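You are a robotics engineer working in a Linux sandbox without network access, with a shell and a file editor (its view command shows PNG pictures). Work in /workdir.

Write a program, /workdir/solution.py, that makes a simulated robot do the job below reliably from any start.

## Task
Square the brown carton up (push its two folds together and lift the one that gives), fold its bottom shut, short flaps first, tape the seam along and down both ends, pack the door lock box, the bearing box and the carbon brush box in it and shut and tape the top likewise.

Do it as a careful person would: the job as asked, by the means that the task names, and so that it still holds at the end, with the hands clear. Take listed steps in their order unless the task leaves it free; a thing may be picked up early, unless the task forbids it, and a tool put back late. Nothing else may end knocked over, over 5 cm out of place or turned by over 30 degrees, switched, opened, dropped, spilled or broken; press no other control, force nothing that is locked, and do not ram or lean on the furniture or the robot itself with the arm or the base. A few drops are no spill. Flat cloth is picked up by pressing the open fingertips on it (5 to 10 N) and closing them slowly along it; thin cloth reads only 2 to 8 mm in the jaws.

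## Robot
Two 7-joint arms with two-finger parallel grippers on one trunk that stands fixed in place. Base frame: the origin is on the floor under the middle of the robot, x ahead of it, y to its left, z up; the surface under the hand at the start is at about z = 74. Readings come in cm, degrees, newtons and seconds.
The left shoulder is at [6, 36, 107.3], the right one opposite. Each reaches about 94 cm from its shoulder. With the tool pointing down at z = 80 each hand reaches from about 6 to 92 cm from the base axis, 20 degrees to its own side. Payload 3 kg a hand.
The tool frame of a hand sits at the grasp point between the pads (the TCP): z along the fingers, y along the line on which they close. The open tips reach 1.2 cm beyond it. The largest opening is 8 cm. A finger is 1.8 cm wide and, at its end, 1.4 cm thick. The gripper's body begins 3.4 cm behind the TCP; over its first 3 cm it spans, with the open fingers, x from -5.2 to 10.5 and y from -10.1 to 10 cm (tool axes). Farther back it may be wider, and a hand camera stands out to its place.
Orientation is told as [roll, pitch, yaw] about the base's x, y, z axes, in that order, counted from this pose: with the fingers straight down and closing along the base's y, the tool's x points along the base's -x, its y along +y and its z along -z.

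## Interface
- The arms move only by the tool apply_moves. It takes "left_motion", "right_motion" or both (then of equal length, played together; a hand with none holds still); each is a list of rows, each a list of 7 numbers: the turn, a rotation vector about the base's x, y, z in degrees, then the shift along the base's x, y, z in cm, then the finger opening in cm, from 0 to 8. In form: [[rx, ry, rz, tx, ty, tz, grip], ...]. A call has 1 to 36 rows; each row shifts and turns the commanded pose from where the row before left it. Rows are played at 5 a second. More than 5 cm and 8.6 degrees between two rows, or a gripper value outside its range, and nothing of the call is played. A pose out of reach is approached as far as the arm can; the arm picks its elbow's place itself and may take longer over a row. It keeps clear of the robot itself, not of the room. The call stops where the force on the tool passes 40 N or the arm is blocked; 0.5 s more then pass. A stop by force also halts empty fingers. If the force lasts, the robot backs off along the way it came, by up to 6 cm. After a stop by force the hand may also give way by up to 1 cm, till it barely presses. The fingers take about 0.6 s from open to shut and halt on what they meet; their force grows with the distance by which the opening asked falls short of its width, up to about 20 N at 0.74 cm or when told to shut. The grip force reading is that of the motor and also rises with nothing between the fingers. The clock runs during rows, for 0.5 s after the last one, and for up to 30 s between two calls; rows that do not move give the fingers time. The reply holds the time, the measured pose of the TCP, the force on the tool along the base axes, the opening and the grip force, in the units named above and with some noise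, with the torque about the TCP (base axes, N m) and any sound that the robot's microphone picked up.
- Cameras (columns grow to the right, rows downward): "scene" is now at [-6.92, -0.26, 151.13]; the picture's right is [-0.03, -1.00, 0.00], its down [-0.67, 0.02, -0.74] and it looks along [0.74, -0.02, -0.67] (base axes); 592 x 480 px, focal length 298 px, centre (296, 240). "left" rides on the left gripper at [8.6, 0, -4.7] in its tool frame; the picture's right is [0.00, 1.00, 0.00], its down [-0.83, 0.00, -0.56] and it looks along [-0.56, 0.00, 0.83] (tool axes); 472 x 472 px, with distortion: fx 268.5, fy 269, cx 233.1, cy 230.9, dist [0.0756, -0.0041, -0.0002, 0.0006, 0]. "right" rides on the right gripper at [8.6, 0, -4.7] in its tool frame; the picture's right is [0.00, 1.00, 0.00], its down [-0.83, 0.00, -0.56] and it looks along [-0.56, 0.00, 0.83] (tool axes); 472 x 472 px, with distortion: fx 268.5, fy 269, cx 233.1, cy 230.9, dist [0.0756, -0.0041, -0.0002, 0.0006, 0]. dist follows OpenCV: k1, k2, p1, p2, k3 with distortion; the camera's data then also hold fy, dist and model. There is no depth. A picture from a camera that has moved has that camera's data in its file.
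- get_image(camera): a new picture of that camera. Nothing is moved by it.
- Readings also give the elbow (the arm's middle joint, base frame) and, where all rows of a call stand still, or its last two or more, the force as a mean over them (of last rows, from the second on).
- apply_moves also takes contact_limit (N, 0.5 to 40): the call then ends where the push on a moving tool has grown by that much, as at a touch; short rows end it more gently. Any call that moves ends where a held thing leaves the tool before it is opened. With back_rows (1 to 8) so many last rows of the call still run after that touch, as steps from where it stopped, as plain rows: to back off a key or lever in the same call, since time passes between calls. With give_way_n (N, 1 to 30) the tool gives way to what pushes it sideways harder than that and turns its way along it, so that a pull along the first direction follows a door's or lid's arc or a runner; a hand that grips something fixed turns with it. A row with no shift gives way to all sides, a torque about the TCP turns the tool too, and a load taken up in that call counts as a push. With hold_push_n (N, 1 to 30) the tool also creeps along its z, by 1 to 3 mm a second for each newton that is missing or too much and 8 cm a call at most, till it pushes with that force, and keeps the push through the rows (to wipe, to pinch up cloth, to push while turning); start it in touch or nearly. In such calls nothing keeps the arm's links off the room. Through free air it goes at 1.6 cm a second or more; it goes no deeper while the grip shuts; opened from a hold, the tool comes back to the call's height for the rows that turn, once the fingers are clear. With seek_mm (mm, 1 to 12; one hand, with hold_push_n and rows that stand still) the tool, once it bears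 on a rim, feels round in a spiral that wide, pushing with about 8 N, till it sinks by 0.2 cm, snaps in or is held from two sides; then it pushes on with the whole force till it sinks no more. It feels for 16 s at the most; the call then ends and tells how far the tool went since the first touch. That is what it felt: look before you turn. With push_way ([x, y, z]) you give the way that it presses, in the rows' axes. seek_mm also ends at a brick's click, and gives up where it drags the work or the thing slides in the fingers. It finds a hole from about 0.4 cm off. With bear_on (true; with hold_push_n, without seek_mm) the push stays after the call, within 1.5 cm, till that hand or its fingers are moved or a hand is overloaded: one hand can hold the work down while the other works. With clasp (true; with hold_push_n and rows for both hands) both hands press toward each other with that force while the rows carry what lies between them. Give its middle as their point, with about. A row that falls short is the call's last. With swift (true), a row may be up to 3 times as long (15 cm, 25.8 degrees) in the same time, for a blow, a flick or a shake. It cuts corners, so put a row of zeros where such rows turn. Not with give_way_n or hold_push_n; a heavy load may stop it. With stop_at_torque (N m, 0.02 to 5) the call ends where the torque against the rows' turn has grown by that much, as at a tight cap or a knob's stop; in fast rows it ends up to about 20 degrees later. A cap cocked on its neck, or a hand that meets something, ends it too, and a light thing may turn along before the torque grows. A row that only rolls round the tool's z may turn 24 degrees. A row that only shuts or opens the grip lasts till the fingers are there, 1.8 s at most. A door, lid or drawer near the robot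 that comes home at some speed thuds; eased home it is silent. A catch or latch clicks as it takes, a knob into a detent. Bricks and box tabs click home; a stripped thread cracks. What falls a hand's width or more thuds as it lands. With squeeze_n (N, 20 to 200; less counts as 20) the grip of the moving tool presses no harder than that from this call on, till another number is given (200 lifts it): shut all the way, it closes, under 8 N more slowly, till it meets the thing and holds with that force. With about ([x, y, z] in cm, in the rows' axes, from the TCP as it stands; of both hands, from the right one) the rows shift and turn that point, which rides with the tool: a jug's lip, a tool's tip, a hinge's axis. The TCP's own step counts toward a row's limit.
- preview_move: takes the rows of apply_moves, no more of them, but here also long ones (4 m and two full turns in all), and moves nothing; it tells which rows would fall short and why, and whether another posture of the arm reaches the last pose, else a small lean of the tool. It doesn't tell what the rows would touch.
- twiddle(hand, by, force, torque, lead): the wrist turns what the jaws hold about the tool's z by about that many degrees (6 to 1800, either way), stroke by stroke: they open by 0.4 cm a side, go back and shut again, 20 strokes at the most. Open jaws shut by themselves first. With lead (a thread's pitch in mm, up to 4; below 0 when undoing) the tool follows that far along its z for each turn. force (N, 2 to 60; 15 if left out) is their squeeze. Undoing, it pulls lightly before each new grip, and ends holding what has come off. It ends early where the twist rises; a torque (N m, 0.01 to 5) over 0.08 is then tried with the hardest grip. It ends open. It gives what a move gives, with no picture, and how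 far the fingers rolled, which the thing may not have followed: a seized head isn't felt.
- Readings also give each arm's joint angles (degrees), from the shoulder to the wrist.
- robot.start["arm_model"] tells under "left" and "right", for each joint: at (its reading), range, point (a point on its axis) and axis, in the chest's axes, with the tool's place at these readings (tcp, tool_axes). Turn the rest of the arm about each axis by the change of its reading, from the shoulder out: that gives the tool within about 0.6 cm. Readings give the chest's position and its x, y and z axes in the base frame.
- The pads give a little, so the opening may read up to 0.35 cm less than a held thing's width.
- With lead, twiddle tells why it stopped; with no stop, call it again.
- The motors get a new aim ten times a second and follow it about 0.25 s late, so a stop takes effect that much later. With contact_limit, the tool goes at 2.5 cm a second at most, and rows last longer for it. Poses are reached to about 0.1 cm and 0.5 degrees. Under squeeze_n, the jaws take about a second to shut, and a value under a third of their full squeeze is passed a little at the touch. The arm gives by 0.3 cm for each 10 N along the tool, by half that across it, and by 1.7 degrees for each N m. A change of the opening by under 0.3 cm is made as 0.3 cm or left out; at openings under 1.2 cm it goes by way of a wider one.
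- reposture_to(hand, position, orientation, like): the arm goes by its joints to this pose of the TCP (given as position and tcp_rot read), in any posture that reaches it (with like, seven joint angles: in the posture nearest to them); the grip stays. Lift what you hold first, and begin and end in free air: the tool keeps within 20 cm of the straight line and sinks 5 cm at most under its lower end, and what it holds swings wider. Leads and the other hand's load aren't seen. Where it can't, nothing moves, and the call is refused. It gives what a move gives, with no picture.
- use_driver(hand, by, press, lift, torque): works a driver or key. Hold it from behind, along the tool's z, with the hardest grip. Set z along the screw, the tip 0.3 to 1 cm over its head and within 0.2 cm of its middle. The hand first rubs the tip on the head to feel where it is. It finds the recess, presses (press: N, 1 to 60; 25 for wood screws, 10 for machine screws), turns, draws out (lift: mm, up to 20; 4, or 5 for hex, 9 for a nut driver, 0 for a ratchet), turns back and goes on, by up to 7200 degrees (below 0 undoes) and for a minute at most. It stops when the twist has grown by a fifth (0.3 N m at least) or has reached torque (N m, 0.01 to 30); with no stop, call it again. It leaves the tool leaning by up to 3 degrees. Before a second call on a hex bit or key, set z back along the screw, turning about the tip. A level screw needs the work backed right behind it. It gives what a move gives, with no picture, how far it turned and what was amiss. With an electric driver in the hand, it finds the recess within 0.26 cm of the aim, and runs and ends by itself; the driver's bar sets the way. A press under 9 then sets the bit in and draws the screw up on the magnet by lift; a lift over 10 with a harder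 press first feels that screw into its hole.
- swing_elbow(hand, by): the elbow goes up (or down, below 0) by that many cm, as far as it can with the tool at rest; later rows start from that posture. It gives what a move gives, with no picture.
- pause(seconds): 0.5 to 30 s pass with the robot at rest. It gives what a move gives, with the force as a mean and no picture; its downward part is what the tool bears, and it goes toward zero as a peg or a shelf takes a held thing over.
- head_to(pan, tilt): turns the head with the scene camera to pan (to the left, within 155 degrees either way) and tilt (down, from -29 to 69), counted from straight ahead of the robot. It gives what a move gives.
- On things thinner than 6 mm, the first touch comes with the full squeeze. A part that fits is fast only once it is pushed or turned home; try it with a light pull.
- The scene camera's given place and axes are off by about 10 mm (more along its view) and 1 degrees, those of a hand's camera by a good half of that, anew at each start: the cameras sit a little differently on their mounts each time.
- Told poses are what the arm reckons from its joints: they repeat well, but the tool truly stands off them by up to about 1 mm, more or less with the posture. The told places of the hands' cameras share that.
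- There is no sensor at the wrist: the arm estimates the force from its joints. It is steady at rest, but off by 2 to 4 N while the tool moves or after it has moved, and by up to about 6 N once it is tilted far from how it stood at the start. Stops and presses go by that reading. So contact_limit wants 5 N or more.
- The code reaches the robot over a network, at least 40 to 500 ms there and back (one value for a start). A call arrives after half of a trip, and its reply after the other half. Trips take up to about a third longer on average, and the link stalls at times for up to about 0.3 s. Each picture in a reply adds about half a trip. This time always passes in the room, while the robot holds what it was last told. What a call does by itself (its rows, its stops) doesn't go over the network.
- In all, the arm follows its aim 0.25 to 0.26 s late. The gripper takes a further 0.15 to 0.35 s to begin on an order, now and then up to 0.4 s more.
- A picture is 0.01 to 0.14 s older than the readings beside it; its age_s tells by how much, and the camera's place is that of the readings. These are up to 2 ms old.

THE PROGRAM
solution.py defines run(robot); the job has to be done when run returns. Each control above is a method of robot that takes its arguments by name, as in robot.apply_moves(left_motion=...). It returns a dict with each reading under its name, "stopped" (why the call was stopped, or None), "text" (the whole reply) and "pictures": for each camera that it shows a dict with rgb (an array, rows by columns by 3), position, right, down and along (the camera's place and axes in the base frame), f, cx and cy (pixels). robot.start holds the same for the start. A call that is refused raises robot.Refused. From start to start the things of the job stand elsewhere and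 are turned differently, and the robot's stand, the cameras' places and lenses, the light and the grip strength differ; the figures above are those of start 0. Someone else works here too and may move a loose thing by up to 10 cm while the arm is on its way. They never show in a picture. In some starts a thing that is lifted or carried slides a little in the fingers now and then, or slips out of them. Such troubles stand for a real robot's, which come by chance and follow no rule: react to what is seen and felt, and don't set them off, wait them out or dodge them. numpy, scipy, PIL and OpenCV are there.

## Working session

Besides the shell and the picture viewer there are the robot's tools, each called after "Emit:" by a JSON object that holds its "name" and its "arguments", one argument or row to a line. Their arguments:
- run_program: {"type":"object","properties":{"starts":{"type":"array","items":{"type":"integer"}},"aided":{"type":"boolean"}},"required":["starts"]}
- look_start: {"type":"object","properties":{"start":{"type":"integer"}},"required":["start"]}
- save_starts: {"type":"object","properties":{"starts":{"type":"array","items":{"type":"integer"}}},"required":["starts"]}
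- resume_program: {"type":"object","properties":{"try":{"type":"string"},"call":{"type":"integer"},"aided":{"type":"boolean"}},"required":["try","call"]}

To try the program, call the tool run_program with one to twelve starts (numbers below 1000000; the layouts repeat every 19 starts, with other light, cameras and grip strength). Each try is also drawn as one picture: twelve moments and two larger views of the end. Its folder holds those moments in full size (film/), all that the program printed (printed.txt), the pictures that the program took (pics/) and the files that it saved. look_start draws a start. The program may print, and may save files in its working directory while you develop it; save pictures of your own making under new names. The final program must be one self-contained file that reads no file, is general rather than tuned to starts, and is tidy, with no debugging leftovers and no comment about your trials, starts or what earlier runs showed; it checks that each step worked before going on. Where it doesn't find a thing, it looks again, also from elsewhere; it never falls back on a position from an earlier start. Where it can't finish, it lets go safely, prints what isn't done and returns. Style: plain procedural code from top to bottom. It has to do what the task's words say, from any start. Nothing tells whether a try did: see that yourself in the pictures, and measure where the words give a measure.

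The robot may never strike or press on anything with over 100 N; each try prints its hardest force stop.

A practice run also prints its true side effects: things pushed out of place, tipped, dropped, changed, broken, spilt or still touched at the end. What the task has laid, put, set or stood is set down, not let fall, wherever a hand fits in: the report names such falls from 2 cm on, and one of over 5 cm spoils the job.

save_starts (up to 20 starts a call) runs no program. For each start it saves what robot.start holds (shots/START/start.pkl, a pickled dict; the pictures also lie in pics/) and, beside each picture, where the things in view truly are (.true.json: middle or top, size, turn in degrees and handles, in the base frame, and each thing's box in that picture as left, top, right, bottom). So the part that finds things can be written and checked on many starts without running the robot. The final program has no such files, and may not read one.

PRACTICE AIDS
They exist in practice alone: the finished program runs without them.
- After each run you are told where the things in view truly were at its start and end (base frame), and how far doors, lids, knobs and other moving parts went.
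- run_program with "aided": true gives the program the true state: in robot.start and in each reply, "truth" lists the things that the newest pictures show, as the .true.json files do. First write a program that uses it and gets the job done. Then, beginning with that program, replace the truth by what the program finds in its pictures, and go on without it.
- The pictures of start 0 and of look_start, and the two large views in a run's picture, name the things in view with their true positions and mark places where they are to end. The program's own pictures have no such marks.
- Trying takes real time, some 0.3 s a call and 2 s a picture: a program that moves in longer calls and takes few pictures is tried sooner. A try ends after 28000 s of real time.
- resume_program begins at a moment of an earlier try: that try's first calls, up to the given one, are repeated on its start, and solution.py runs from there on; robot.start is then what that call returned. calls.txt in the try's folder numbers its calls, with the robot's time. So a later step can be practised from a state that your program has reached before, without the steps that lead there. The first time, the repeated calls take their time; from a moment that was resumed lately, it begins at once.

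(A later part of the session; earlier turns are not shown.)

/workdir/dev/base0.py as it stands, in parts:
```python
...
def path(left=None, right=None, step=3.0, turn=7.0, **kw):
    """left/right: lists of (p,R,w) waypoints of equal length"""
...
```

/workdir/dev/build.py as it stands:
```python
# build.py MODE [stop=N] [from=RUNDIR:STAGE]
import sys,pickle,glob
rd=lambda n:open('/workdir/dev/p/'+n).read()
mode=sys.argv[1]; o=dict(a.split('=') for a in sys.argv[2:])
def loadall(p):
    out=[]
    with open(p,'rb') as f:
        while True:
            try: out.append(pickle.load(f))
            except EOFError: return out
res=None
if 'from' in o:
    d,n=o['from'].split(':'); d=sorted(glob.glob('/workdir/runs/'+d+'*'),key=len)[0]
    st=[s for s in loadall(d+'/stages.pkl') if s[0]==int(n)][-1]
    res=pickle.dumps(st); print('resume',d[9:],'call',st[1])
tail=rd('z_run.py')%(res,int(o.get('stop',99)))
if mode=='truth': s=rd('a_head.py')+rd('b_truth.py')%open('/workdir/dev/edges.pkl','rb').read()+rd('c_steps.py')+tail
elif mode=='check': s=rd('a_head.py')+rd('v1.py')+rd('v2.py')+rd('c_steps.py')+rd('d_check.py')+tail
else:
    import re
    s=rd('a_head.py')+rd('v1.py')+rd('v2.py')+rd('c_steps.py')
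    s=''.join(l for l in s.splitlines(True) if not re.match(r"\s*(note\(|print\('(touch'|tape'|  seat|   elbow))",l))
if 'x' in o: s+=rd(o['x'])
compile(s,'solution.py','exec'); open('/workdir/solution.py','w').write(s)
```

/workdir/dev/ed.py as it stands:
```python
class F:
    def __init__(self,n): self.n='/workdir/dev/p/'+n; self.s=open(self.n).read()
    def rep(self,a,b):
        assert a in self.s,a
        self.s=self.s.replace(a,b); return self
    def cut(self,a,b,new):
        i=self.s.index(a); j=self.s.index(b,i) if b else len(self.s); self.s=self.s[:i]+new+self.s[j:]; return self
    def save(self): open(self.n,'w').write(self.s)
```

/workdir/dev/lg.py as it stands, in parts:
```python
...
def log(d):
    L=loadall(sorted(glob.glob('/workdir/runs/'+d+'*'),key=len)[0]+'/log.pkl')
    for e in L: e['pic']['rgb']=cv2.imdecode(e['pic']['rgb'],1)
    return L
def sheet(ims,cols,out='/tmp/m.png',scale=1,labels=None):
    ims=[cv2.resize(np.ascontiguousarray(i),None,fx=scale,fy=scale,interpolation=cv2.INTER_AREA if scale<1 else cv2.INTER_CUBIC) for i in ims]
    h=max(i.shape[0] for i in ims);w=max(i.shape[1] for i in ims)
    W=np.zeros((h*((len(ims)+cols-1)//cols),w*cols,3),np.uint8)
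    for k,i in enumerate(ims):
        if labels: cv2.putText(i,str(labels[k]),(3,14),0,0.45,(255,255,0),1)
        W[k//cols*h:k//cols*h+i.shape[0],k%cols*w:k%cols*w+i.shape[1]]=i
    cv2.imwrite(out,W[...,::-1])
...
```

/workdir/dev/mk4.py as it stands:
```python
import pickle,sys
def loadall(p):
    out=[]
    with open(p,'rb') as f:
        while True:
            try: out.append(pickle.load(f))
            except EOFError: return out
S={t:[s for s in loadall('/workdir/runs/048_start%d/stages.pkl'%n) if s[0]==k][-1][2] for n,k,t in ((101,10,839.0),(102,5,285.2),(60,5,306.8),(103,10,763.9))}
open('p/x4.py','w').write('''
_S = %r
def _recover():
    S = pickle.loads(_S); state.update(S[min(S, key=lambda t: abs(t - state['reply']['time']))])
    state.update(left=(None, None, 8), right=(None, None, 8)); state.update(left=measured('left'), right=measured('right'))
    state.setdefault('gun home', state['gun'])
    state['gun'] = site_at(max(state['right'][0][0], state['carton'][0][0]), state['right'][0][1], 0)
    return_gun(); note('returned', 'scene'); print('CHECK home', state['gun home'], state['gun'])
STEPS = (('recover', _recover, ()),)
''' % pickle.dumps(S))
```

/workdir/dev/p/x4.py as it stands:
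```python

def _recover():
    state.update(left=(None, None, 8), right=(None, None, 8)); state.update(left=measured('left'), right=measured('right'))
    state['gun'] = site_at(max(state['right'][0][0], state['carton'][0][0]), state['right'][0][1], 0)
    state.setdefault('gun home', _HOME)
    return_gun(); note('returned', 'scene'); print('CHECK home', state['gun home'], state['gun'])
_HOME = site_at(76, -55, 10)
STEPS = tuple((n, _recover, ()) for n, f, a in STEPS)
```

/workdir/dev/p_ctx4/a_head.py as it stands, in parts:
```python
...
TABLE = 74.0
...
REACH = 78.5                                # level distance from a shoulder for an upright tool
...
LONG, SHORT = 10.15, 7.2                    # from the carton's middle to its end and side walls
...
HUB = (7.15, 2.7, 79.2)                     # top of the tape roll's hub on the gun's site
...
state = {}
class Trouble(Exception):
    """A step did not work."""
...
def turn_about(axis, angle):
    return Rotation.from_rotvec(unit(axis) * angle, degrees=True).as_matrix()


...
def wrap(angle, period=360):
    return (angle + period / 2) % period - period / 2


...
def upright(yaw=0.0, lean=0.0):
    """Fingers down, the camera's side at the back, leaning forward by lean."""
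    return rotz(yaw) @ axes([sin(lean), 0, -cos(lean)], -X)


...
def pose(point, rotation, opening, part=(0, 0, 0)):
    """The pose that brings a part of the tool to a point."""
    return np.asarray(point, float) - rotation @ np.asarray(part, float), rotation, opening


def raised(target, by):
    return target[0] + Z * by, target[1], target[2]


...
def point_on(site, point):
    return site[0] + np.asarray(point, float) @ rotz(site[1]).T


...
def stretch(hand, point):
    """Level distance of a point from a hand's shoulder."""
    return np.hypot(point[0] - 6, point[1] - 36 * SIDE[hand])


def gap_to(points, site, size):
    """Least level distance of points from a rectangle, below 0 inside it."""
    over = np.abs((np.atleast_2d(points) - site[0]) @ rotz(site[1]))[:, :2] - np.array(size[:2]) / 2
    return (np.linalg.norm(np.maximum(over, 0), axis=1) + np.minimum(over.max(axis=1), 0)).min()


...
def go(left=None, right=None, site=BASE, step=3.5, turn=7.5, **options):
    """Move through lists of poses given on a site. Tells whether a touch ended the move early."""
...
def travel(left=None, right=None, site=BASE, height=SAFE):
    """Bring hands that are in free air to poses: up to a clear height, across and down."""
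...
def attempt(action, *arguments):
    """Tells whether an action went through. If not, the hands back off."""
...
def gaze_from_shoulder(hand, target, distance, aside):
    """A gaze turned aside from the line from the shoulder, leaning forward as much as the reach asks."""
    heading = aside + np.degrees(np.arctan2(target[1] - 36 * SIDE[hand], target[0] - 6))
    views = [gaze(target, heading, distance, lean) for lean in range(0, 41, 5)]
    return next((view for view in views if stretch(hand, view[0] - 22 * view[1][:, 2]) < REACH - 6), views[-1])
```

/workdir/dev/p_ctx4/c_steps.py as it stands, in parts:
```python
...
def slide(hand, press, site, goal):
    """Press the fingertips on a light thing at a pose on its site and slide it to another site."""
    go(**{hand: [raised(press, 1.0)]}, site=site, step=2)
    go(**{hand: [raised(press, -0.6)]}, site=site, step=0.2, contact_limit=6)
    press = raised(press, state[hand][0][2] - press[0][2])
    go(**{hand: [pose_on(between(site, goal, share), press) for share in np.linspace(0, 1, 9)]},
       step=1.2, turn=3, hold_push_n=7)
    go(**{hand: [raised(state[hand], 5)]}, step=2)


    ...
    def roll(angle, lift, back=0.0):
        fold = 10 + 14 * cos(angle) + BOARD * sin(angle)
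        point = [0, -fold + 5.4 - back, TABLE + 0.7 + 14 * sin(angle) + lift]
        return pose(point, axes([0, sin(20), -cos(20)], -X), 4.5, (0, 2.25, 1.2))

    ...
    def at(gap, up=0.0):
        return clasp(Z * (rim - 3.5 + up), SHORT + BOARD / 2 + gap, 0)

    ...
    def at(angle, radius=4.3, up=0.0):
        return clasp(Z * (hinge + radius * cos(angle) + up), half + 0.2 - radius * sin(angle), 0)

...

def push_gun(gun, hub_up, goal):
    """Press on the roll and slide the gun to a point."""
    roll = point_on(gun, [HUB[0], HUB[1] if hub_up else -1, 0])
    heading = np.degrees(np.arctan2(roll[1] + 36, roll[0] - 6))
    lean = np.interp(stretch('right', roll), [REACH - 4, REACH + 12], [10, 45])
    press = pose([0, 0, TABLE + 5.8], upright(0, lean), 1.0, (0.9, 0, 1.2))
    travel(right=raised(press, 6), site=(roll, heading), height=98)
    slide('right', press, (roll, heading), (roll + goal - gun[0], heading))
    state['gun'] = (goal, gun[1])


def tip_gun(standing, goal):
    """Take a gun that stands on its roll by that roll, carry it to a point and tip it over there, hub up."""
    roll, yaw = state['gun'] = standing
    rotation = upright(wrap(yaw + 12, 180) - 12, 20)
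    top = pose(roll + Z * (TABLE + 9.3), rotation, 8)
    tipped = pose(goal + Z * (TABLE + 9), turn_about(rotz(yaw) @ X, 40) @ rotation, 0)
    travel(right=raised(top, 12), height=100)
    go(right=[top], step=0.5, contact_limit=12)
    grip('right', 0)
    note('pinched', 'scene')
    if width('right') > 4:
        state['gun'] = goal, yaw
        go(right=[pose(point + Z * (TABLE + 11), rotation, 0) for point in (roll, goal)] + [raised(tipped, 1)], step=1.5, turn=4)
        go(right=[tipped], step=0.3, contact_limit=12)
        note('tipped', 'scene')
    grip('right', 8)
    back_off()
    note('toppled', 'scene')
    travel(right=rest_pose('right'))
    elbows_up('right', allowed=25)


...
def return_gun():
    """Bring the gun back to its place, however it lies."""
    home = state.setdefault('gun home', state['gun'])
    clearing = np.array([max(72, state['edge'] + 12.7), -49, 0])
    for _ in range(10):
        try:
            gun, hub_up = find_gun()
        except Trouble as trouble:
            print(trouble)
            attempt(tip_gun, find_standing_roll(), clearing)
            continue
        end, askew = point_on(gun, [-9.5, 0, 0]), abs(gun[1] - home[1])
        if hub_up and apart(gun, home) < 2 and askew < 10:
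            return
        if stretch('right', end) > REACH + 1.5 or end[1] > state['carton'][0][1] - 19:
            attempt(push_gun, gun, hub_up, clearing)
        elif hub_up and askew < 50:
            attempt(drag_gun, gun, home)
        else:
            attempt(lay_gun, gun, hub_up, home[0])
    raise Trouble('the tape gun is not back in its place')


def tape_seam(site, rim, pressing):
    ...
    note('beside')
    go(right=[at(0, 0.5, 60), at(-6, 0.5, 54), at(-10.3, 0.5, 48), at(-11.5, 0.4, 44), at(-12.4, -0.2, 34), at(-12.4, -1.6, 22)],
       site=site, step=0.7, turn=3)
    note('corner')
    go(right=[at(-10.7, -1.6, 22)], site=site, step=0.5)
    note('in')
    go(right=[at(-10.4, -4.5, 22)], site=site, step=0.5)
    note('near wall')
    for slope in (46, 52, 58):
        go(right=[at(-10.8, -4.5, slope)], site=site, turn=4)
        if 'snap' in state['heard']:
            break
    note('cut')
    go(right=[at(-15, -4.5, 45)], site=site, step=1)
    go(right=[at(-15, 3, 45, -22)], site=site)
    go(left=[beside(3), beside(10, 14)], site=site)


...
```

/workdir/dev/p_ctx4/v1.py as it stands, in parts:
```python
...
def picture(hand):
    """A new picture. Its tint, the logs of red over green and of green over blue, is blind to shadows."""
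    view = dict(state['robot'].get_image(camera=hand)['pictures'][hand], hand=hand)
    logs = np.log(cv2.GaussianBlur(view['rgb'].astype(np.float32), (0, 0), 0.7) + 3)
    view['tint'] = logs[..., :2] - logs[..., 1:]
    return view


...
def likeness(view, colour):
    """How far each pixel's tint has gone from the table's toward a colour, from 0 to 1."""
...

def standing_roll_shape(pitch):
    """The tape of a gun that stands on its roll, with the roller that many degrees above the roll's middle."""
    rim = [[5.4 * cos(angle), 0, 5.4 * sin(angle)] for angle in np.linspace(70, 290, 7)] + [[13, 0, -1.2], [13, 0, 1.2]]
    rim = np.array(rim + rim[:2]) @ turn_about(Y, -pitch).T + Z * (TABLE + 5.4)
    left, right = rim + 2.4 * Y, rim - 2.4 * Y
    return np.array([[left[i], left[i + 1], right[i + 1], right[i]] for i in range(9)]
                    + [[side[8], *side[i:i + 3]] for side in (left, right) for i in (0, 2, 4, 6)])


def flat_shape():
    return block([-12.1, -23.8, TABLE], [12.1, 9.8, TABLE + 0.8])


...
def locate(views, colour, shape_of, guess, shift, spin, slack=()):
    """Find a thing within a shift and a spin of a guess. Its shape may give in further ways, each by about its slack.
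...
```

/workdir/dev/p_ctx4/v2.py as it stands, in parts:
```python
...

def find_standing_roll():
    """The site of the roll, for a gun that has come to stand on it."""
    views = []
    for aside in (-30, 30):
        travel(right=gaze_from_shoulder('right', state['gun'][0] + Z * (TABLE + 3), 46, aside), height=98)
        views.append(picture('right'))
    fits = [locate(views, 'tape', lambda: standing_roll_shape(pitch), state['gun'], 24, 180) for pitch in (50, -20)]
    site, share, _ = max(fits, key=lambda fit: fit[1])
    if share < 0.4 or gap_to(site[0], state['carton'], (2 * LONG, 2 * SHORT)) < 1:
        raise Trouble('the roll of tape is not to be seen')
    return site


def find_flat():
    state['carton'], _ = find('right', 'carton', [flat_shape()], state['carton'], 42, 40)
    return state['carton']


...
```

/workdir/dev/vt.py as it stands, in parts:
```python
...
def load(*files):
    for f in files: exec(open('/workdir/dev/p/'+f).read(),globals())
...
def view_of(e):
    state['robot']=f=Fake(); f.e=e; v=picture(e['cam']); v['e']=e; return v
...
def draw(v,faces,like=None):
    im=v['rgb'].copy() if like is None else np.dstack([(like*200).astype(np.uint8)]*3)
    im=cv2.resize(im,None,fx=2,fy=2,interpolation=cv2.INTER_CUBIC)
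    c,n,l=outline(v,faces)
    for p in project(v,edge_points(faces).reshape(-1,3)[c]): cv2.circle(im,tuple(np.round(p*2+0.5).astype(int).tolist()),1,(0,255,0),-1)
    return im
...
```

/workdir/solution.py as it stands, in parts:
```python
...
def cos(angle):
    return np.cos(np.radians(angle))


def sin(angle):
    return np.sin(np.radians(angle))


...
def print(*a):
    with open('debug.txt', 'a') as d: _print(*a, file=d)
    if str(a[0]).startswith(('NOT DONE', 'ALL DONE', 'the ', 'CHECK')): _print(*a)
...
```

View /tmp/m.png

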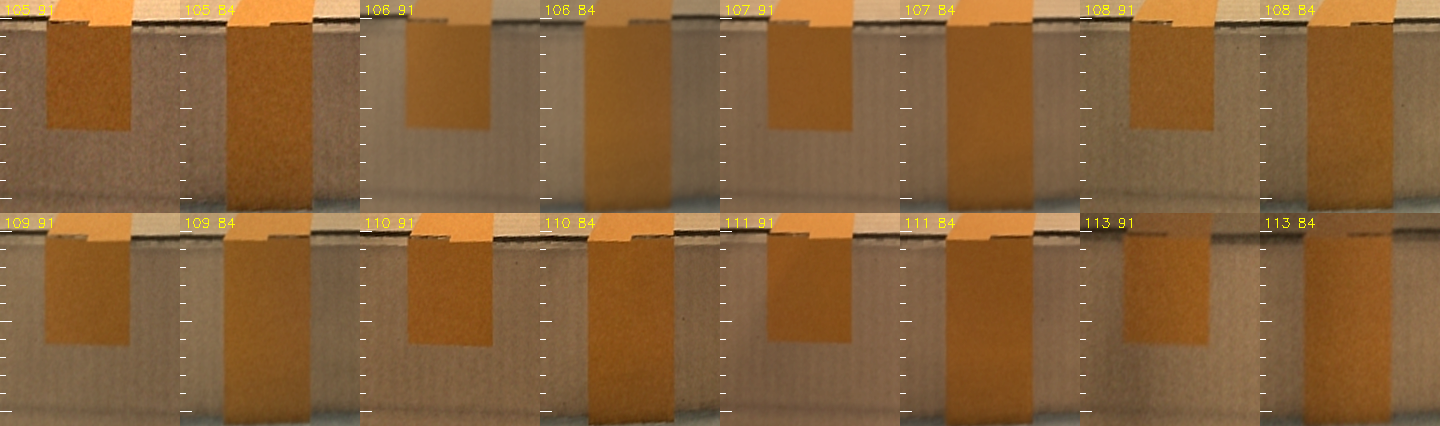

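View /tmp/a.png

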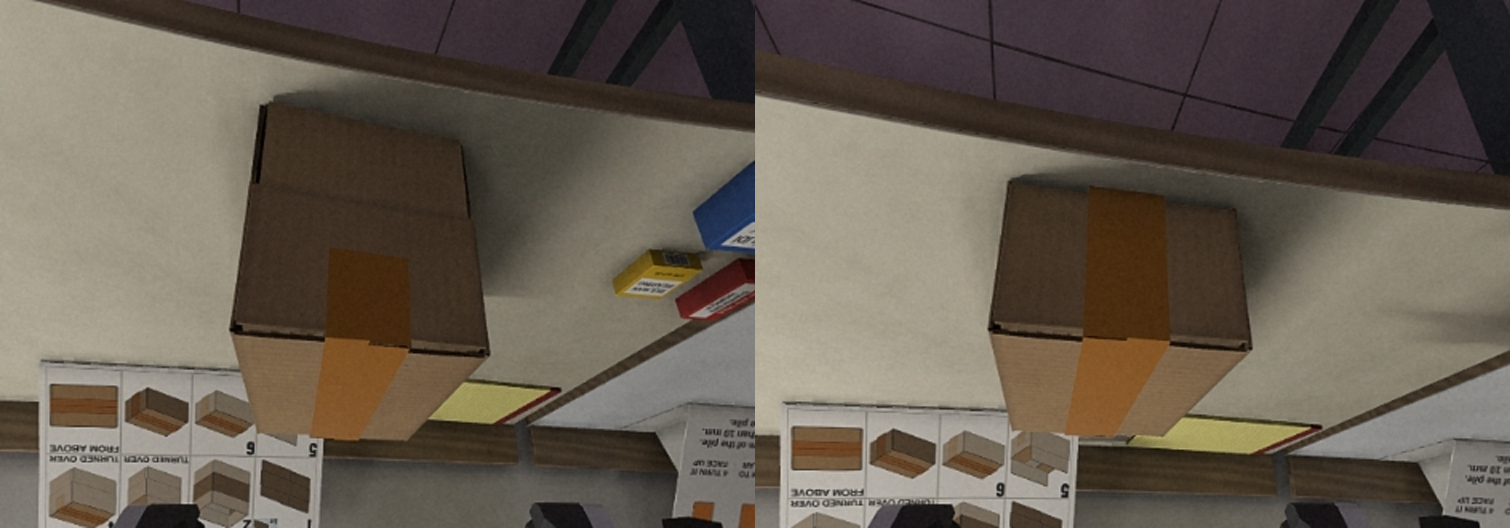

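```bash
cd /workdir; cat > dev/cut.py <<'E'
import sys
back=float(sys.argv[1])
open('/workdir/solution.py','w').write('''
import numpy as np
def run(robot):
    a=np.array([15.9,0,-9.85]); out=[]
    r=robot.apply_moves(right_motion=[[0,0,0,-%f/2,0,0,0]]*2); out.append(('back',r.get('heard')))
    for k in range(1,14):
        t=np.radians(3*(k-1)); b=[a[0]*np.cos(t)+a[2]*np.sin(t),0,-a[0]*np.sin(t)+a[2]*np.cos(t)]
        r=robot.apply_moves(right_motion=[[0,3,0,0,0,0,0]],about=[float(x) for x in b])
        out.append((22+3*k,round(r['right_wrist_force'][0]),r.get('heard') or ''))
    r=robot.apply_moves(right_motion=[[0,0,0,-1,0,0,0]]*4); out.append(('away',r.get('heard')))
    print(out)
'''%back)
E
python dev/cut.py 0.0
```

```text
(no output)
```

Emit:
{"name": "resume_program", "arguments": {
  "try": "058_start105",
  "call": 323
}}

```text
start 105: the program ran to its end; ended at 728 s after 15 calls; force stops 0; side effects: wc carton front top is still touched; wc gun is still touched; picture: runs/059_start105/film.png
truly, at the start (base frame, cm): brown carton middle [71.9, -15.2, 74.2], turned -78.0 degrees; door lock box middle [76.0, 19.3, 76.0], turned -92.0 degrees; brown carton inside top [67.5, -16.1, 81.3], turned -78.0 degrees; bearing box middle [75.4, 6.1, 75.0], turned 15.0 degrees; carbon brush box middle [86.0, 3.8, 75.3], turned 80.0 degrees; brown carton back bottom flap middle [66.3, -30.7, 75.1], turned to 0.0 degrees (shut 90.0, open 0.0); brown carton right bottom flap middle [67.3, -33.5, 74.4], turned to -0.0 degrees (shut 90.0, open 0.0); brown carton front bottom flap middle [63.4, -17.0, 74.2], turned to 0.0 degrees (shut 90.0, open 0.0); brown carton left bottom flap middle [63.2, -13.9, 74.8], turned to 0.0 degrees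 (shut 90.0, open 0.0); brown carton back wall middle [74.7, -28.9, 75.1], turned to 178.0 degrees (shut 90.0, open 0.0); brown carton left wall middle [71.3, -12.3, 74.8], turned to 2.0 degrees (shut 90.0, open 0.0); brown carton left top flap middle [79.4, -10.6, 74.8], turned to 0.0 degrees (shut 90.0, open 0.0); brown carton back top flap middle [83.2, -27.1, 75.1], turned to 0.0 degrees (shut 90.0, open 0.0); brown carton front top flap middle [80.3, -13.4, 74.2], turned to 0.0 degrees (shut 90.0, open 0.0)
truly, at the end (base frame, cm): brown carton middle [63.8, 1.5, 79.2], turned 0.0 degrees; door lock box middle [64.1, -5.2, 76.3], turned -88.0 degrees; brown carton inside top [63.8, -5.7, 74.8], turned 0.0 degrees; bearing box middle [64.0, -4.9, 79.3], turned 1.0 degrees; carbon brush box middle [64.0, -5.0, 81.6], turned -88.0 degrees; brown carton front top flap middle [63.8, -2.0, 84.3], turned to 90.3 degrees (shut 90.0, open 0.0); red tape gun middle [46.8, -5.9, 95.2], turned 1.0 degrees; brown carton left top flap middle [57.4, -5.5, 83.9], turned to 90.1 degrees (shut 90.0, open 0.0); brown carton back top flap middle [64.1, -9.3, 84.3], turned to 90.2 degrees (shut 90.0, open 0.0); brown carton front bottom flap middle [63.8, -2.1, 74.2], turned to 90.1 degrees (shut 90.0, open 0.0); brown carton left wall middle [53.8, -5.6, 79.2], turned to 88.4 degrees (shut 90.0, open 0.0); brown carton left bottom flap middle [57.4, -5.5, 74.5], turned to 89.7 degrees (shut 90.0, open 0.0); brown carton right wall middle [74.2, -5.7, 79.2], turned to 88.4 degrees (shut 90.0, open 0.0)
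truly, parts that move: brown carton back bottom flap turns from 90 (shut) to 0 (open) degrees: 0 at the start, 0 to 90.4 on the way, 90.1 at the end; brown carton right bottom flap turns from 90 (shut) to 0 (open) degrees: -0 at the start, -0 to 166.6 on the way, 89.7 at the end; brown carton front bottom flap turns from 90 (shut) to 0 (open) degrees: 0 at the start, -0.2 to 90.3 on the way, 90.1 at the end; brown carton left bottom flap turns from 90 (shut) to 0 (open) degrees: 0 at the start, 0 to 167.8 on the way, 89.7 at the end; brown carton back wall turns from 90 (shut) to 0 (open) degrees: 178 at the start, 45 to 178 on the way, 91.6 at the end; brown carton left wall turns from 90 (shut) to 0 (open) degrees: 2 at the start, 2 to 135 on the way, 88.4 at the end; brown carton left top flap turns from 90 (shut) to 0 (open) degrees: 0 at the start, -98.1 to 167.7 on the way, 90.1 at the end; brown carton back top flap turns from 90 (shut) to 0 (open) degrees: 0 at the start, -98.6 to 90.4 on the way, 90.2 at the end
[('back', None), (25, -3, ''), (28, -2, ''), (31, -3, ''), (34, -3, ''), (37, -2, ''), (40, -1, ''), (43, -2, ''), (46, -5, 'snap'), (49, -5, ''), (52, -7, ''), (55, -3, ''), (58, -5, ''), (61, -6, ''), ('away', None)]
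```

```bash
cd /workdir; python dev/cut.py 1.0
```

```text
(no output)
```

Emit:
{"name": "resume_program", "arguments": {
  "try": "058_start105",
  "call": 323
}}

```text
start 105: the program ran to its end; ended at 728 s after 15 calls; force stops 0; side effects: wc carton front top is still touched; wc gun is still touched; picture: runs/060_start105/film.png
truly, at the start (base frame, cm): brown carton middle [71.9, -15.2, 74.2], turned -78.0 degrees; door lock box middle [76.0, 19.3, 76.0], turned -92.0 degrees; brown carton inside top [67.5, -16.1, 81.3], turned -78.0 degrees; bearing box middle [75.4, 6.1, 75.0], turned 15.0 degrees; carbon brush box middle [86.0, 3.8, 75.3], turned 80.0 degrees; brown carton back bottom flap middle [66.3, -30.7, 75.1], turned to 0.0 degrees (shut 90.0, open 0.0); brown carton right bottom flap middle [67.3, -33.5, 74.4], turned to -0.0 degrees (shut 90.0, open 0.0); brown carton front bottom flap middle [63.4, -17.0, 74.2], turned to 0.0 degrees (shut 90.0, open 0.0); brown carton left bottom flap middle [63.2, -13.9, 74.8], turned to 0.0 degrees (shut 90.0, open 0.0); brown carton back wall middle [74.7, -28.9, 75.1], turned to 178.0 degrees (shut 90.0, open 0.0); brown carton left wall middle [71.3, -12.3, 74.8], turned to 2.0 degrees (shut 90.0, open 0.0); brown carton left top flap middle [79.4, -10.6, 74.8], turned to 0.0 degrees (shut 90.0, open 0.0); brown carton back top flap middle [83.2, -27.1, 75.1], turned to 0.0 degrees (shut 90.0, open 0.0); brown carton front top flap middle [80.3, -13.4, 74.2], turned to 0.0 degrees (shut 90.0, open 0.0)
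truly, at the end (base frame, cm): brown carton middle [63.8, 1.5, 79.2], turned 0.0 degrees; brown carton front top flap middle [63.8, -2.0, 84.3], turned to 90.3 degrees (shut 90.0, open 0.0); red tape gun middle [45.8, -5.8, 95.2], turned 0.0 degrees; brown carton back top flap middle [64.1, -9.3, 84.3], turned to 90.2 degrees (shut 90.0, open 0.0); brown carton front bottom flap middle [63.8, -2.1, 74.2], turned to 90.1 degrees (shut 90.0, open 0.0); brown carton left wall middle [53.8, -5.6, 79.2], turned to 88.4 degrees (shut 90.0, open 0.0); brown carton right wall middle [74.1, -5.8, 79.2], turned to 88.4 degrees (shut 90.0, open 0.0)
truly, parts that move: brown carton back bottom flap turns from 90 (shut) to 0 (open) degrees: 0 at the start, 0 to 0 on the way, 0 at the end; brown carton right bottom flap turns from 90 (shut) to 0 (open) degrees: -0 at the start, -0 to -0 on the way, -0 at the end; brown carton front bottom flap turns from 90 (shut) to 0 (open) degrees: 0 at the start, 0 to 90.1 on the way, 90.1 at the end; brown carton left bottom flap turns from 90 (shut) to 0 (open) degrees: 0 at the start, 0 to 0 on the way, 0 at the end; brown carton back wall turns from 90 (shut) to 0 (open) degrees: 178 at the start, 178 to 178 on the way, 178 at the end; brown carton left wall turns from 90 (shut) to 0 (open) degrees: 2 at the start, 2 to 88.4 on the way, 88.4 at the end; brown carton left top flap turns from 90 (shut) to 0 (open) degrees: 0 at the start, 0 to 0 on the way, 0 at the end; brown carton back top flap turns from 90 (shut) to 0 (open) degrees: 0 at the start, 0 to 90.3 on the way, 90.2 at the end
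[('back', None), (25, 3, ''), (28, 4, ''), (31, 2, ''), (34, 1, ''), (37, 2, ''), (40, 2, ''), (43, 2, ''), (46, 1, ''), (49, 3, ''), (52, 1, ''), (55, 1, 'snap'), (58, -2, ''), (61, -1, ''), ('away', None)]
```

```bash
cd /workdir/dev; cat > /tmp/e1.py <<'E'
import sys; sys.path.insert(0,'/workdir/dev')
from ed import F
f=F('c_steps.py')
f.rep('''    for slope in (46, 52, 58):
        go(right=[at(-10.8, -4.5, slope)], site=site, turn=4)
''','''    go(right=[at(-10.7, -4.5, slope) for slope in range(22, 41, 3)], site=site)
    for slope in range(43, 68, 3):
        go(right=[at(-10.7, -4.5, slope)], site=site)
''')
f.rep('''    lean = np.interp(stretch('right', roll), [REACH - 4, REACH + 12], [10, 45])
    press = pose([0, 0, TABLE + 5.8], upright(0, lean), 1.0, (0.9, 0, 1.2))
''','''    lean, nearer = (np.interp(stretch('right', roll) - REACH, *table) for table in (([-4, 8], [10, 45]), ([8, 12], [0, 4])))
    press = pose([-nearer, 0, TABLE + 5.8], upright(0, lean), 1.0, (0.9, 0, 1.2))
''').save()
E
python /tmp/e1.py; sed -i 's#^S=.*#S={t:[s for s in loadall("/workdir/runs/%s/stages.pkl"%n) if s[0]==k][-1][2] for n,k,t in (("058_start112",10,720.1),)}#' mk4.py; python mk4.py; python build.py check x=x4.py
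```

```text
(no output)
```

Emit:
{"name": "resume_program", "arguments": {
  "try": "058_start112",
  "call": 326,
  "aided": true
}}

```text
start 112: the program ran to its end; ended at 759 s after 17 calls; force stops 0; side effects: none; picture: runs/061_start112/film.png
truly, at the start (base frame, cm): brown carton middle [75.6, -16.2, 74.2], turned -123.0 degrees; door lock box middle [68.1, 13.5, 76.0], turned -76.0 degrees; brown carton inside top [71.8, -13.8, 81.3], turned -123.0 degrees; bearing box middle [65.8, 1.3, 75.0], turned -97.0 degrees; carbon brush box middle [87.4, 9.0, 75.3], turned 104.0 degrees; brown carton right bottom flap middle [59.4, -25.9, 74.4], turned to -0.0 degrees (shut 90.0, open 0.0); brown carton back bottom flap middle [60.7, -23.2, 75.1], turned to 0.0 degrees (shut 90.0, open 0.0); brown carton right wall middle [66.2, -30.4, 74.4], turned to 2.0 degrees (shut 90.0, open 0.0); brown carton back wall middle [67.9, -27.9, 75.1], turned to 178.0 degrees (shut 90.0, open 0.0); brown carton right top flap middle [73.2, -34.9, 74.4], turned to -0.0 degrees (shut 90.0, open 0.0); brown carton back top flap middle [75.1, -32.6, 75.1], turned to 0.0 degrees (shut 90.0, open 0.0); brown carton front bottom flap middle [68.4, -11.5, 74.2], turned to 0.0 degrees (shut 90.0, open 0.0); brown carton left bottom flap middle [70.3, -9.2, 74.8], turned to 0.0 degrees (shut 90.0, open 0.0); brown carton left wall middle [77.2, -13.7, 74.8], turned to 2.0 degrees (shut 90.0, open 0.0); brown carton front top flap middle [82.8, -20.9, 74.2], turned to 0.0 degrees (shut 90.0, open 0.0); brown carton left top flap middle [84.1, -18.2, 74.8], turned to 0.0 degrees (shut 90.0, open 0.0)
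truly, at the end (base frame, cm): brown carton middle [68.2, 1.6, 79.2], turned -1.0 degrees; door lock box middle [68.5, -5.2, 76.3], turned -88.0 degrees; brown carton inside top [68.1, -5.6, 74.8], turned -1.0 degrees; bearing box middle [68.4, -4.7, 79.3], turned 1.0 degrees; carbon brush box middle [68.5, -4.5, 81.6], turned -89.0 degrees; brown carton back top flap middle [68.4, -10.0, 86.6], turned to 50.7 degrees (shut 90.0, open 0.0); brown carton right top flap middle [74.9, -5.8, 84.0], turned to 87.9 degrees (shut 90.0, open 0.0); brown carton front top flap middle [68.2, -1.2, 86.6], turned to 50.0 degrees (shut 90.0, open 0.0); brown carton back wall middle [68.4, -12.8, 79.2], turned to 91.5 degrees (shut 90.0, open 0.0); brown carton left top flap middle [61.7, -5.4, 84.0], turned to 87.9 degrees (shut 90.0, open 0.0); brown carton right wall middle [78.5, -5.8, 79.2], turned to 88.5 degrees (shut 90.0, open 0.0); brown carton left wall middle [58.1, -5.5, 79.2], turned to 88.5 degrees (shut 90.0, open 0.0); red tape gun middle [98.6, -24.5, 76.7], turned -101.0 degrees; brown carton left bottom flap middle [61.7, -5.4, 74.5], turned to 89.7 degrees (shut 90.0, open 0.0)
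truly, parts that move: brown carton right bottom flap turns from 90 (shut) to 0 (open) degrees: -0 at the start, -0 to 167.7 on the way, 89.7 at the end; brown carton back bottom flap turns from 90 (shut) to 0 (open) degrees: 0 at the start, 0 to 90.3 on the way, 90 at the end; brown carton right wall turns from 90 (shut) to 0 (open) degrees: 2 at the start, 2 to 135 on the way, 88.5 at the end; brown carton back wall turns from 90 (shut) to 0 (open) degrees: 178 at the start, 45 to 178 on the way, 91.5 at the end; brown carton right top flap turns from 90 (shut) to 0 (open) degrees: -0 at the start, -101.1 to 164.9 on the way, 87.9 at the end; brown carton back top flap turns from 90 (shut) to 0 (open) degrees: 0 at the start, -97 to 90.3 on the way, 50.7 at the end; brown carton front bottom flap turns from 90 (shut) to 0 (open) degrees: 0 at the start, -0.2 to 90.4 on the way, 90 at the end; brown carton left bottom flap turns from 90 (shut) to 0 (open) degrees: 0 at the start, 0 to 167.9 on the way, 89.7 at the end
the tape gun is not to be seen
NOT DONE: recover - Trouble('the roll of tape is not to be seen') | line ['_recover:1472', 'return_gun:1176', 'find_standing_roll:603']
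```

```bash
cd /workdir/dev; grep "see" ../runs/061_start112/debug.txt | cut -c1-130 | awk '{ if ($0 ~ /share 0.[0-2]/) next; print}'; cat > t18.py <<'E'
import vt,sys,time; from vt import *
vt.load('a_head.py','v1.py'); globals().update(vars(vt))
def lying():
    f=standing_roll_shape(0)-Z*(TABLE+5.4)
    return f@turn_about(X,90).T+Z*(TABLE+2.7)
ims=[]
for r in ('061_start112','058_start112','049_start102','053_start102','054_start101','055_start103','052_start103'):
  A=[e for e in log(r) if 'find_standing_roll' in e['tag']]
  for k in range(0,len(A),2):
    E=A[k:k+2]; state.update(E[0]['state']); V=[view_of(e) for e in E]
    t=([e['truth'].get('red tape gun') for e in E if 'red tape gun' in e['truth']] or [None])[-1]
    S=[standing_roll_shape(50),standing_roll_shape(-20),lying()]
    R=[locate(V,'tape',lambda:s,state['gun'],24,180) for s in S]
    print(r,t and (t['centre'],t['yaw'],t['tilt']),[(round(float(x[1]),2),np.round(x[0][0][:2],1).tolist(),round(wrap(x[0][1]))) for x in R])
    if r=='061_start112':
      for v in V: f=point_on(R[2][0],S[2]); ims+=[draw(v,f)[:640],draw(v,f,likeness(v,'tape'))[:640]]
sheet(ims,4,out='/tmp/a.png',scale=0.42)
E
python t18.py
```

```text
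  see find tape gun [77.4  1.6] 1.5 share 0.41 [] moved [-4.2 16.4] ERR [-23.48  23.02] 12.5 
  see find tape gun [100.7 -21.3] -98.3 share 0.52 [] moved [19.1 -6.6]  
  see find tape gun [101.2 -21.2] -99.7 share 0.55 [] moved [19.5 -6.5]  
  see find tape gun [100.8 -21.4] -96.2 share 0.68 [] moved [ 0.1 -0.1] ERR [-0.12 -0.06] 4.8 
  see find tape gun [100.4 -21.4] -92.7 share 0.49 [] moved [-0.3 -0. ] ERR [-0.54  0.04] 8.3 
  see find tape gun [103.2  -5.1] 82.4 share 0.34 [] moved [ 2.5 16.3] ERR [ 2.33 16.25] 3.4 
  see find tape gun [101.2 -21.2] -99.4 share 0.65 [] moved [0.5 0.3] ERR [0.34 0.23] 1.6 
  see find tape gun [102.9  -8.2] 81.2 share 0.46 [] moved [ 1.6 13. ] ERR [ 1.97 13.23] 2.2 
  see find tape gun [101.2 -21.5] -99.6 share 0.53 [] moved [ 0.  -0.4] ERR [ 0.36 -0.12] 1.4 
  see find tape gun [101.8 -12. ] -276.0 share 0.50 [] moved [0.5 9.5] ERR [0.86 9.39] 5.0 
  see find tape gun [101.1 -21.4] -100.0 share 0.57 [] moved [-0.2  0.1] ERR [ 0.17 -0.  ] 1.0 
the tape gun is not to be seen
  see find_standing_roll tape [ 94.6 -29. ] -52.0 share 0.34 [] moved [ 13.  -14.2]  
NOT DONE: recover - Trouble('the roll of tape is not to be seen') | line ['_recover:1472', 'return_gun:1176', 'find_standing_roll:
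061_start112 ([98.6, -24.5, 76.7], -101.0, 176) [(0.17, [90.1, -26.1], 140), (0.34, [94.6, -29.0], -52), (0.43, [96.9, -28.0], -67)]
058_start112 None [(0.2, [95.2, -25.9], -135), (0.31, [95.0, -29.7], -48), (0.4, [97.0, -27.9], -69)]
049_start102 ([84.4, -27.1, 81.7], 155.0, 90) [(0.37, [81.4, -26.0], 161), (0.56, [81.5, -25.8], 151), (0.34, [84.2, -24.9], 157)]
049_start102 ([71.4, -33.6, 76.7], -50.0, 176) [(0.15, [72.9, -39.7], -16), (0.28, [72.8, -39.6], 0), (0.32, [73.1, -36.8], -20)]
053_start102 ([84.4, -27.1, 81.7], 155.0, 90) [(0.39, [81.4, -26.0], 161), (0.56, [81.5, -25.8], 152), (0.32, [84.2, -24.8], 156)]
054_start101 ([90.0, -21.7, 78.9], -177.0, 90) [(0.56, [86.1, -21.6], -174), (0.3, [86.2, -23.1], -3), (0.27, [87.7, -22.6], 105)]
055_start103 ([61.0, -22.8, 78.5], -19.0, 90) [(0.42, [63.9, -23.7], -15), (0.31, [64.5, -23.7], -18), (0.17, [65.4, -22.2], 12)]
052_start103 ([61.0, -22.8, 78.5], -19.0, 90) [(0.45, [64.6, -23.7], -16), (0.33, [64.5, -23.8], -18), (0.24, [65.7, -21.8], -21)]
052_start103 ([58.3, -30.2, 78.2], -18.0, 90) [(0.58, [60.7, -30.5], -18), (0.47, [69.2, -33.0], 163), (0.2, [63.0, -29.1], -40)]
052_start103 ([56.5, -36.7, 78.1], -22.0, 90) [(0.64, [59.8, -37.6], -21), (0.6, [59.9, -37.6], -21), (0.21, [61.2, -36.4], -41)]
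052_start103 None [(0.09, [75.6, -30.9], -1), (0.0, [74.9, -66.1], -116), (0.0, [48.9, -21.1], 85)]
```

View /tmp/a.png

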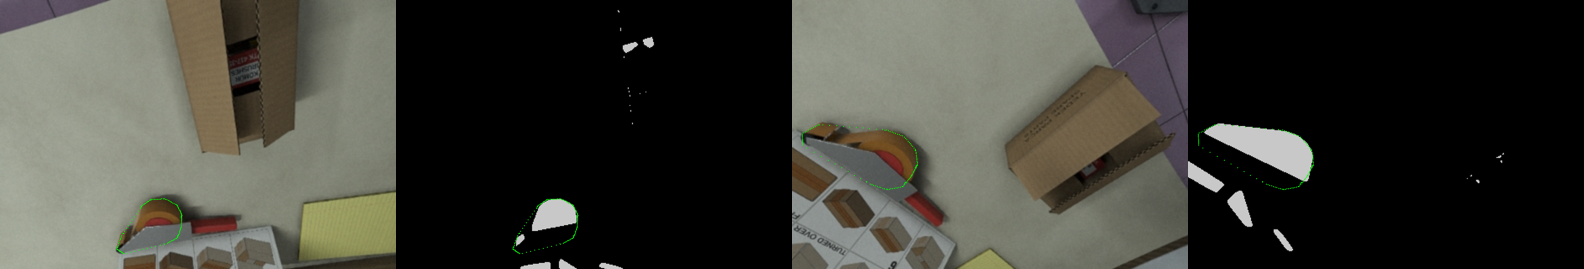

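```bash
cd /workdir/dev; cat > /tmp/e1.py <<'E'
import sys; sys.path.insert(0,'/workdir/dev')
from ed import F
F('v1.py').cut('def standing_roll_shape(','def flat_shape(','''def roll_shape(turn):
    """The gun's tape, from the roll to the roller, turned from standing on edge with the roller straight ahead."""
    rim = [[5.4 * cos(angle), 0, 5.4 * sin(angle)] for angle in np.linspace(70, 290, 7)] + [[13, 0, -1.2], [13, 0, 1.2]]
    left, right = (np.array(rim + rim[:2]) + Y * y for y in (2.4, -2.4))
    faces = np.array([[left[i], left[i + 1], right[i + 1], right[i]] for i in range(9)]
                     + [[side[8], *side[i:i + 3]] for side in (left, right) for i in (0, 2, 4, 6)]) @ turn.T
    return faces + Z * (TABLE + 0.1 - faces[..., 2].min())


''').save()
F('v2.py').cut('def find_standing_roll(','def find_flat(','''def find_roll():
    """The site of the gun's roll of tape, and whether the gun stands on it."""
    views = []
    for aside in (-30, 30):
        travel(right=gaze_from_shoulder('right', state['gun'][0] + Z * (TABLE + 3), 46, aside), height=98)
        views.append(picture('right'))
    turns = turn_about(X, 90), turn_about(Y, -50), turn_about(Y, 20)
    fits = [locate(views, 'tape', lambda: roll_shape(turn), state['gun'], 24, 180) for turn in turns]
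    best = max(range(len(fits)), key=lambda k: fits[k][1])
    site, share, _ = fits[best]
    if share < 0.3 or gap_to(site[0], state['carton'], (2 * LONG, 2 * SHORT)) < 1:
        raise Trouble('the roll of tape is not to be seen')
    state['gun'] = site
    return site, best > 0


''').save()
f=F('c_steps.py')
f.cut('def push_gun(','def tip_gun(','''def push_gun(roll, goal):
    """Press on the roll of a lying gun and slide it to a point."""
    heading, far = np.degrees(np.arctan2(roll[1] + 36, roll[0] - 6)), stretch('right', roll) - REACH
    point = [-np.clip(far - 8, 0, 4), 0, TABLE + 5.8]
    press = pose(point, upright(0, np.interp(far, [-4, 8], [10, 45])), 1.0, (0.9, 0, 1.2))
    travel(right=raised(press, 6), site=(roll, heading), height=98)
    slide('right', press, (roll, heading), (goal, heading))
    state['gun'] = (state['gun'][0] + goal - roll, state['gun'][1])


''')
f.rep('''def tip_gun(standing, goal):''','def tip_gun(roll, yaw, goal):').rep("    roll, yaw = state['gun'] = standing\n","")
f.rep('''            attempt(tip_gun, find_standing_roll(), clearing)
''','''            (roll, yaw), standing = find_roll()
            if standing:
                attempt(tip_gun, roll, yaw, clearing)
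            else:
                attempt(push_gun, roll, clearing)
''')
f.rep('''            attempt(push_gun, gun, hub_up, clearing)
''','''            roll = point_on(gun, [HUB[0], HUB[1] if hub_up else -1, 0])
            attempt(push_gun, roll, clearing + roll - gun[0])
''').save()
E
python /tmp/e1.py; python build.py check x=x4.py
```

```text
(no output)
```

Emit:
{"name": "resume_program", "arguments": {
  "try": "058_start112",
  "call": 326,
  "aided": true
}}

```text
start 112: the program ran to its end; ended at 872 s after 64 calls; force stops 1, the hardest at 42 N; side effects: none; picture: runs/062_start112/film.png
truly, at the start (base frame, cm): brown carton middle [75.6, -16.2, 74.2], turned -123.0 degrees; door lock box middle [68.1, 13.5, 76.0], turned -76.0 degrees; brown carton inside top [71.8, -13.8, 81.3], turned -123.0 degrees; bearing box middle [65.8, 1.3, 75.0], turned -97.0 degrees; carbon brush box middle [87.4, 9.0, 75.3], turned 104.0 degrees; brown carton right bottom flap middle [59.4, -25.9, 74.4], turned to -0.0 degrees (shut 90.0, open 0.0); brown carton back bottom flap middle [60.7, -23.2, 75.1], turned to 0.0 degrees (shut 90.0, open 0.0); brown carton right wall middle [66.2, -30.4, 74.4], turned to 2.0 degrees (shut 90.0, open 0.0); brown carton back wall middle [67.9, -27.9, 75.1], turned to 178.0 degrees (shut 90.0, open 0.0); brown carton right top flap middle [73.2, -34.9, 74.4], turned to -0.0 degrees (shut 90.0, open 0.0); brown carton back top flap middle [75.1, -32.6, 75.1], turned to 0.0 degrees (shut 90.0, open 0.0); brown carton front bottom flap middle [68.4, -11.5, 74.2], turned to 0.0 degrees (shut 90.0, open 0.0); brown carton left bottom flap middle [70.3, -9.2, 74.8], turned to 0.0 degrees (shut 90.0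, open 0.0); brown carton left wall middle [77.2, -13.7, 74.8], turned to 2.0 degrees (shut 90.0, open 0.0); brown carton front top flap middle [82.8, -20.9, 74.2], turned to 0.0 degrees (shut 90.0, open 0.0); brown carton left top flap middle [84.1, -18.2, 74.8], turned to 0.0 degrees (shut 90.0, open 0.0)
truly, at the end (base frame, cm): brown carton middle [68.2, 1.6, 79.2], turned -1.0 degrees; carbon brush box middle [68.5, -4.5, 81.6], turned -89.0 degrees
truly, parts that move: brown carton right bottom flap turns from 90 (shut) to 0 (open) degrees: -0 at the start, -0 to 89.7 on the way, 89.7 at the end; brown carton back bottom flap turns from 90 (shut) to 0 (open) degrees: 0 at the start, 0 to 0 on the way, 0 at the end; brown carton right wall turns from 90 (shut) to 0 (open) degrees: 2 at the start, 2 to 88.5 on the way, 88.5 at the end; brown carton back wall turns from 90 (shut) to 0 (open) degrees: 178 at the start, 91.5 to 178 on the way, 91.5 at the end; brown carton right top flap turns from 90 (shut) to 0 (open) degrees: -0 at the start, -0 to 87.9 on the way, 87.9 at the end; brown carton back top flap turns from 90 (shut) to 0 (open) degrees: 0 at the start, 0 to 50.7 on the way, 50.7 at the end; brown carton front bottom flap turns from 90 (shut) to 0 (open) degrees: 0 at the start, 0 to 90 on the way, 90 at the end; brown carton left bottom flap turns from 90 (shut) to 0 (open) degrees: 0 at the start, 0 to 89.7 on the way, 89.7 at the end
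CHECK home (array([ 82.62165414, -51.19477547,   0.        ]), 36.16830250952643) (array([ 82.39231239, -51.04863435,   0.        ]), 35.61524667798193)
ALL DONE 872.1
```

```bash
cd /workdir/dev; r=062_start112; awk '/see/{ if ($0 ~ /share 0.[0-5]/) next} {print}' ../runs/$r/debug.txt | sed 's/| l [^|]*|/|/' | cut -c1-175 | head -44
```

```text
# 0 recover call 0 t 720.1
      c1 apply t725.6 | r [76.7, -15.3, 104.0] F[1, 0, -1] w8.0  
      c3 apply t728.2 | r [73.8, -16.1, 109.1] F[-1, 0, -3] w8.0  
      c5 apply t732.4 | r [81.4, -15.2, 109.8] F[0, 1, -2] w8.0  
      c7 apply t738.5 | r [84.2, -37.4, 109.8] F[0, 1, -1] w8.0  
  see find tape gun [101.2 -21.1] -99.2 share 0.72 [] moved [0.6 0.4] ERR [0.32 0.26] 1.8 
      c9 apply t744.5 | r [94.9, -28.4, 87.2] F[2, 0, -3] w1.01  
      c10 apply t745.9 | r [94.8, -28.4, 82.3] F[0, 1, -3] w1.01  
      c11 apply t748.0 | r [94.9, -28.5, 81.3] F[1, 2, -1] w1.01  stopped in row 8 (right hand): the force on the tool changed by as much as was asked; the commanded pose now 
      c12 apply t753.2 | r [83.4, -42.4, 81.1] F[2, 1, 3] w1.01  stopped in row 23 (right hand): the force on the tool passed its limit at 42 N (the readings are from after th
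stopped in row 23 (right hand): the force on the tool passed its limit at 42 N (the readings are from after the stop); the commanded pose is now the measured one
      c13 apply t755.2 | r [80.4, -42.5, 92.6] F[1, 1, -3] w1.01  
      c14 apply t757.8 | r [86.8, -25.7, 99.8] F[1, 1, -3] w7.94  
      c16 apply t760.5 | r [84.5, -25.9, 105.4] F[0, 1, -2] w7.94  
      c18 apply t764.5 | r [79.4, -13.9, 107.7] F[0, 2, -2] w7.94  
  see find tape gun [ 89.7 -34.8] -96.3 share 0.65 [] moved [-11.5 -13.6] ERR [-0.08  0.07] 2.7 
      c20 apply t770.2 | r [79.5, -43.8, 114.4] F[0, 1, -2] w7.94  
  see find tape gun [ 89.8 -35. ] -97.7 share 0.85 [] moved [ 0.1 -0.2] ERR [ 0.04 -0.14] 1.3 
      c22 apply t776.2 | r [88.0, -41.8, 87.3] F[1, 0, -2] w1.04  
      c23 apply t777.4 | r [88.0, -41.8, 82.3] F[1, 0, -2] w1.04  
      c24 apply t779.8 | r [88.0, -42.0, 81.4] F[1, -1, 0] w1.06  stopped in row 8 (right hand): the force on the tool changed by as much as was asked; the commanded pose now 
      c25 apply t785.4 | r [71.4, -55.6, 81.3] F[3, 5, 22] w1.08  
      c26 apply t786.7 | r [71.1, -55.8, 84.9] F[0, 2, -3] w1.04  
      c27 apply t789.4 | r [68.3, -50.2, 104.5] F[1, 1, -1] w7.98  
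  see find tape gun [ 73.6 -47.2] -102.0 share 0.60 [] moved [1.6 1.8] ERR [-0.06  0.14] 1.0 
      c29 apply t792.0 | r [67.2, -48.2, 110.0] F[0, 0, -1] w7.98  
      c31 apply t796.0 | r [67.2, -43.0, 115.4] F[0, 1, -2] w7.98  
  see find tape gun [ 73.5 -47.3] -102.3 share 0.61 [] moved [-0.1 -0.2] ERR [-0.15  0.04] 0.7 
  see find tape gun [ 73.7 -47.2] -101.5 share 0.65 [] moved [ 0. -0.] ERR [-0.03  0.18] 1.5 
      c33 apply t801.4 | r [65.1, -53.0, 115.5] F[0, 0, -2] w7.98  
  see find tape gun [ 73.8 -47.4] -101.5 share 0.88 [] moved [ 0.2 -0.1] ERR [ 0.08 -0.02] 1.5 
      c35 apply t807.4 | r [75.7, -38.1, 85.1] F[0, 0, 0] w5.99  
      c36 apply t808.4 | r [75.7, -38.1, 79.1] F[1, 0, -2] w5.99  
      c37 apply t810.2 | r [75.7, -38.1, 76.1] F[1, -1, -1] w5.99  
      c38 apply t812.0 | r [75.7, -38.0, 76.1] F[0, -1, -1] w2.2  
      c39 pause t813.1 | r [75.7, -38.0, 76.1] F[0, -1, -1] w2.2  
      c40 apply t814.3 | r [75.7, -38.1, 76.1] F[0, 0, -1] w2.2  
      c41 apply t820.6 | r [70.9, -47.3, 106.9] F[1, 0, -6] w2.2  
hanging t821 | r [70.9, -47.3, 106.9] F[1, 0, -6] w2.2 q[-17, 20, 9, 92, -3, 68, -86] 
   gun ([68.3, -51.1, 94.4], -102.0, 111, [79.0, 109.8], [[70.7, -48.2, 103.2]])
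      c43 apply t822.0 | r [70.9, -47.3, 106.9] F[1, 0, -6] w2.2  
      c44 apply t826.5 | r [70.9, -47.3, 106.9] F[1, 0, -5] w2.2  
turned t826 | r [70.9, -47.3, 106.9] F[1, 0, -5] w2.2 q[-9, 20, -1, 92, 0, 68, -10] 
   gun ([66.8, -45.6, 94.4], 180.0, 110, [79.0, 109.8], [[70.1, -47.3, 103.2]])
```

```bash
cd /workdir/dev; python - <<'E'
from ed import F
F('c_steps.py').rep("step=1.2, turn=3, hold_push_n=7)","step=1.2, turn=3, hold_push_n=7, push_way=[0, 0, -1])").save()
E
python build.py check x=x4.py
```

```text
(no output)
```

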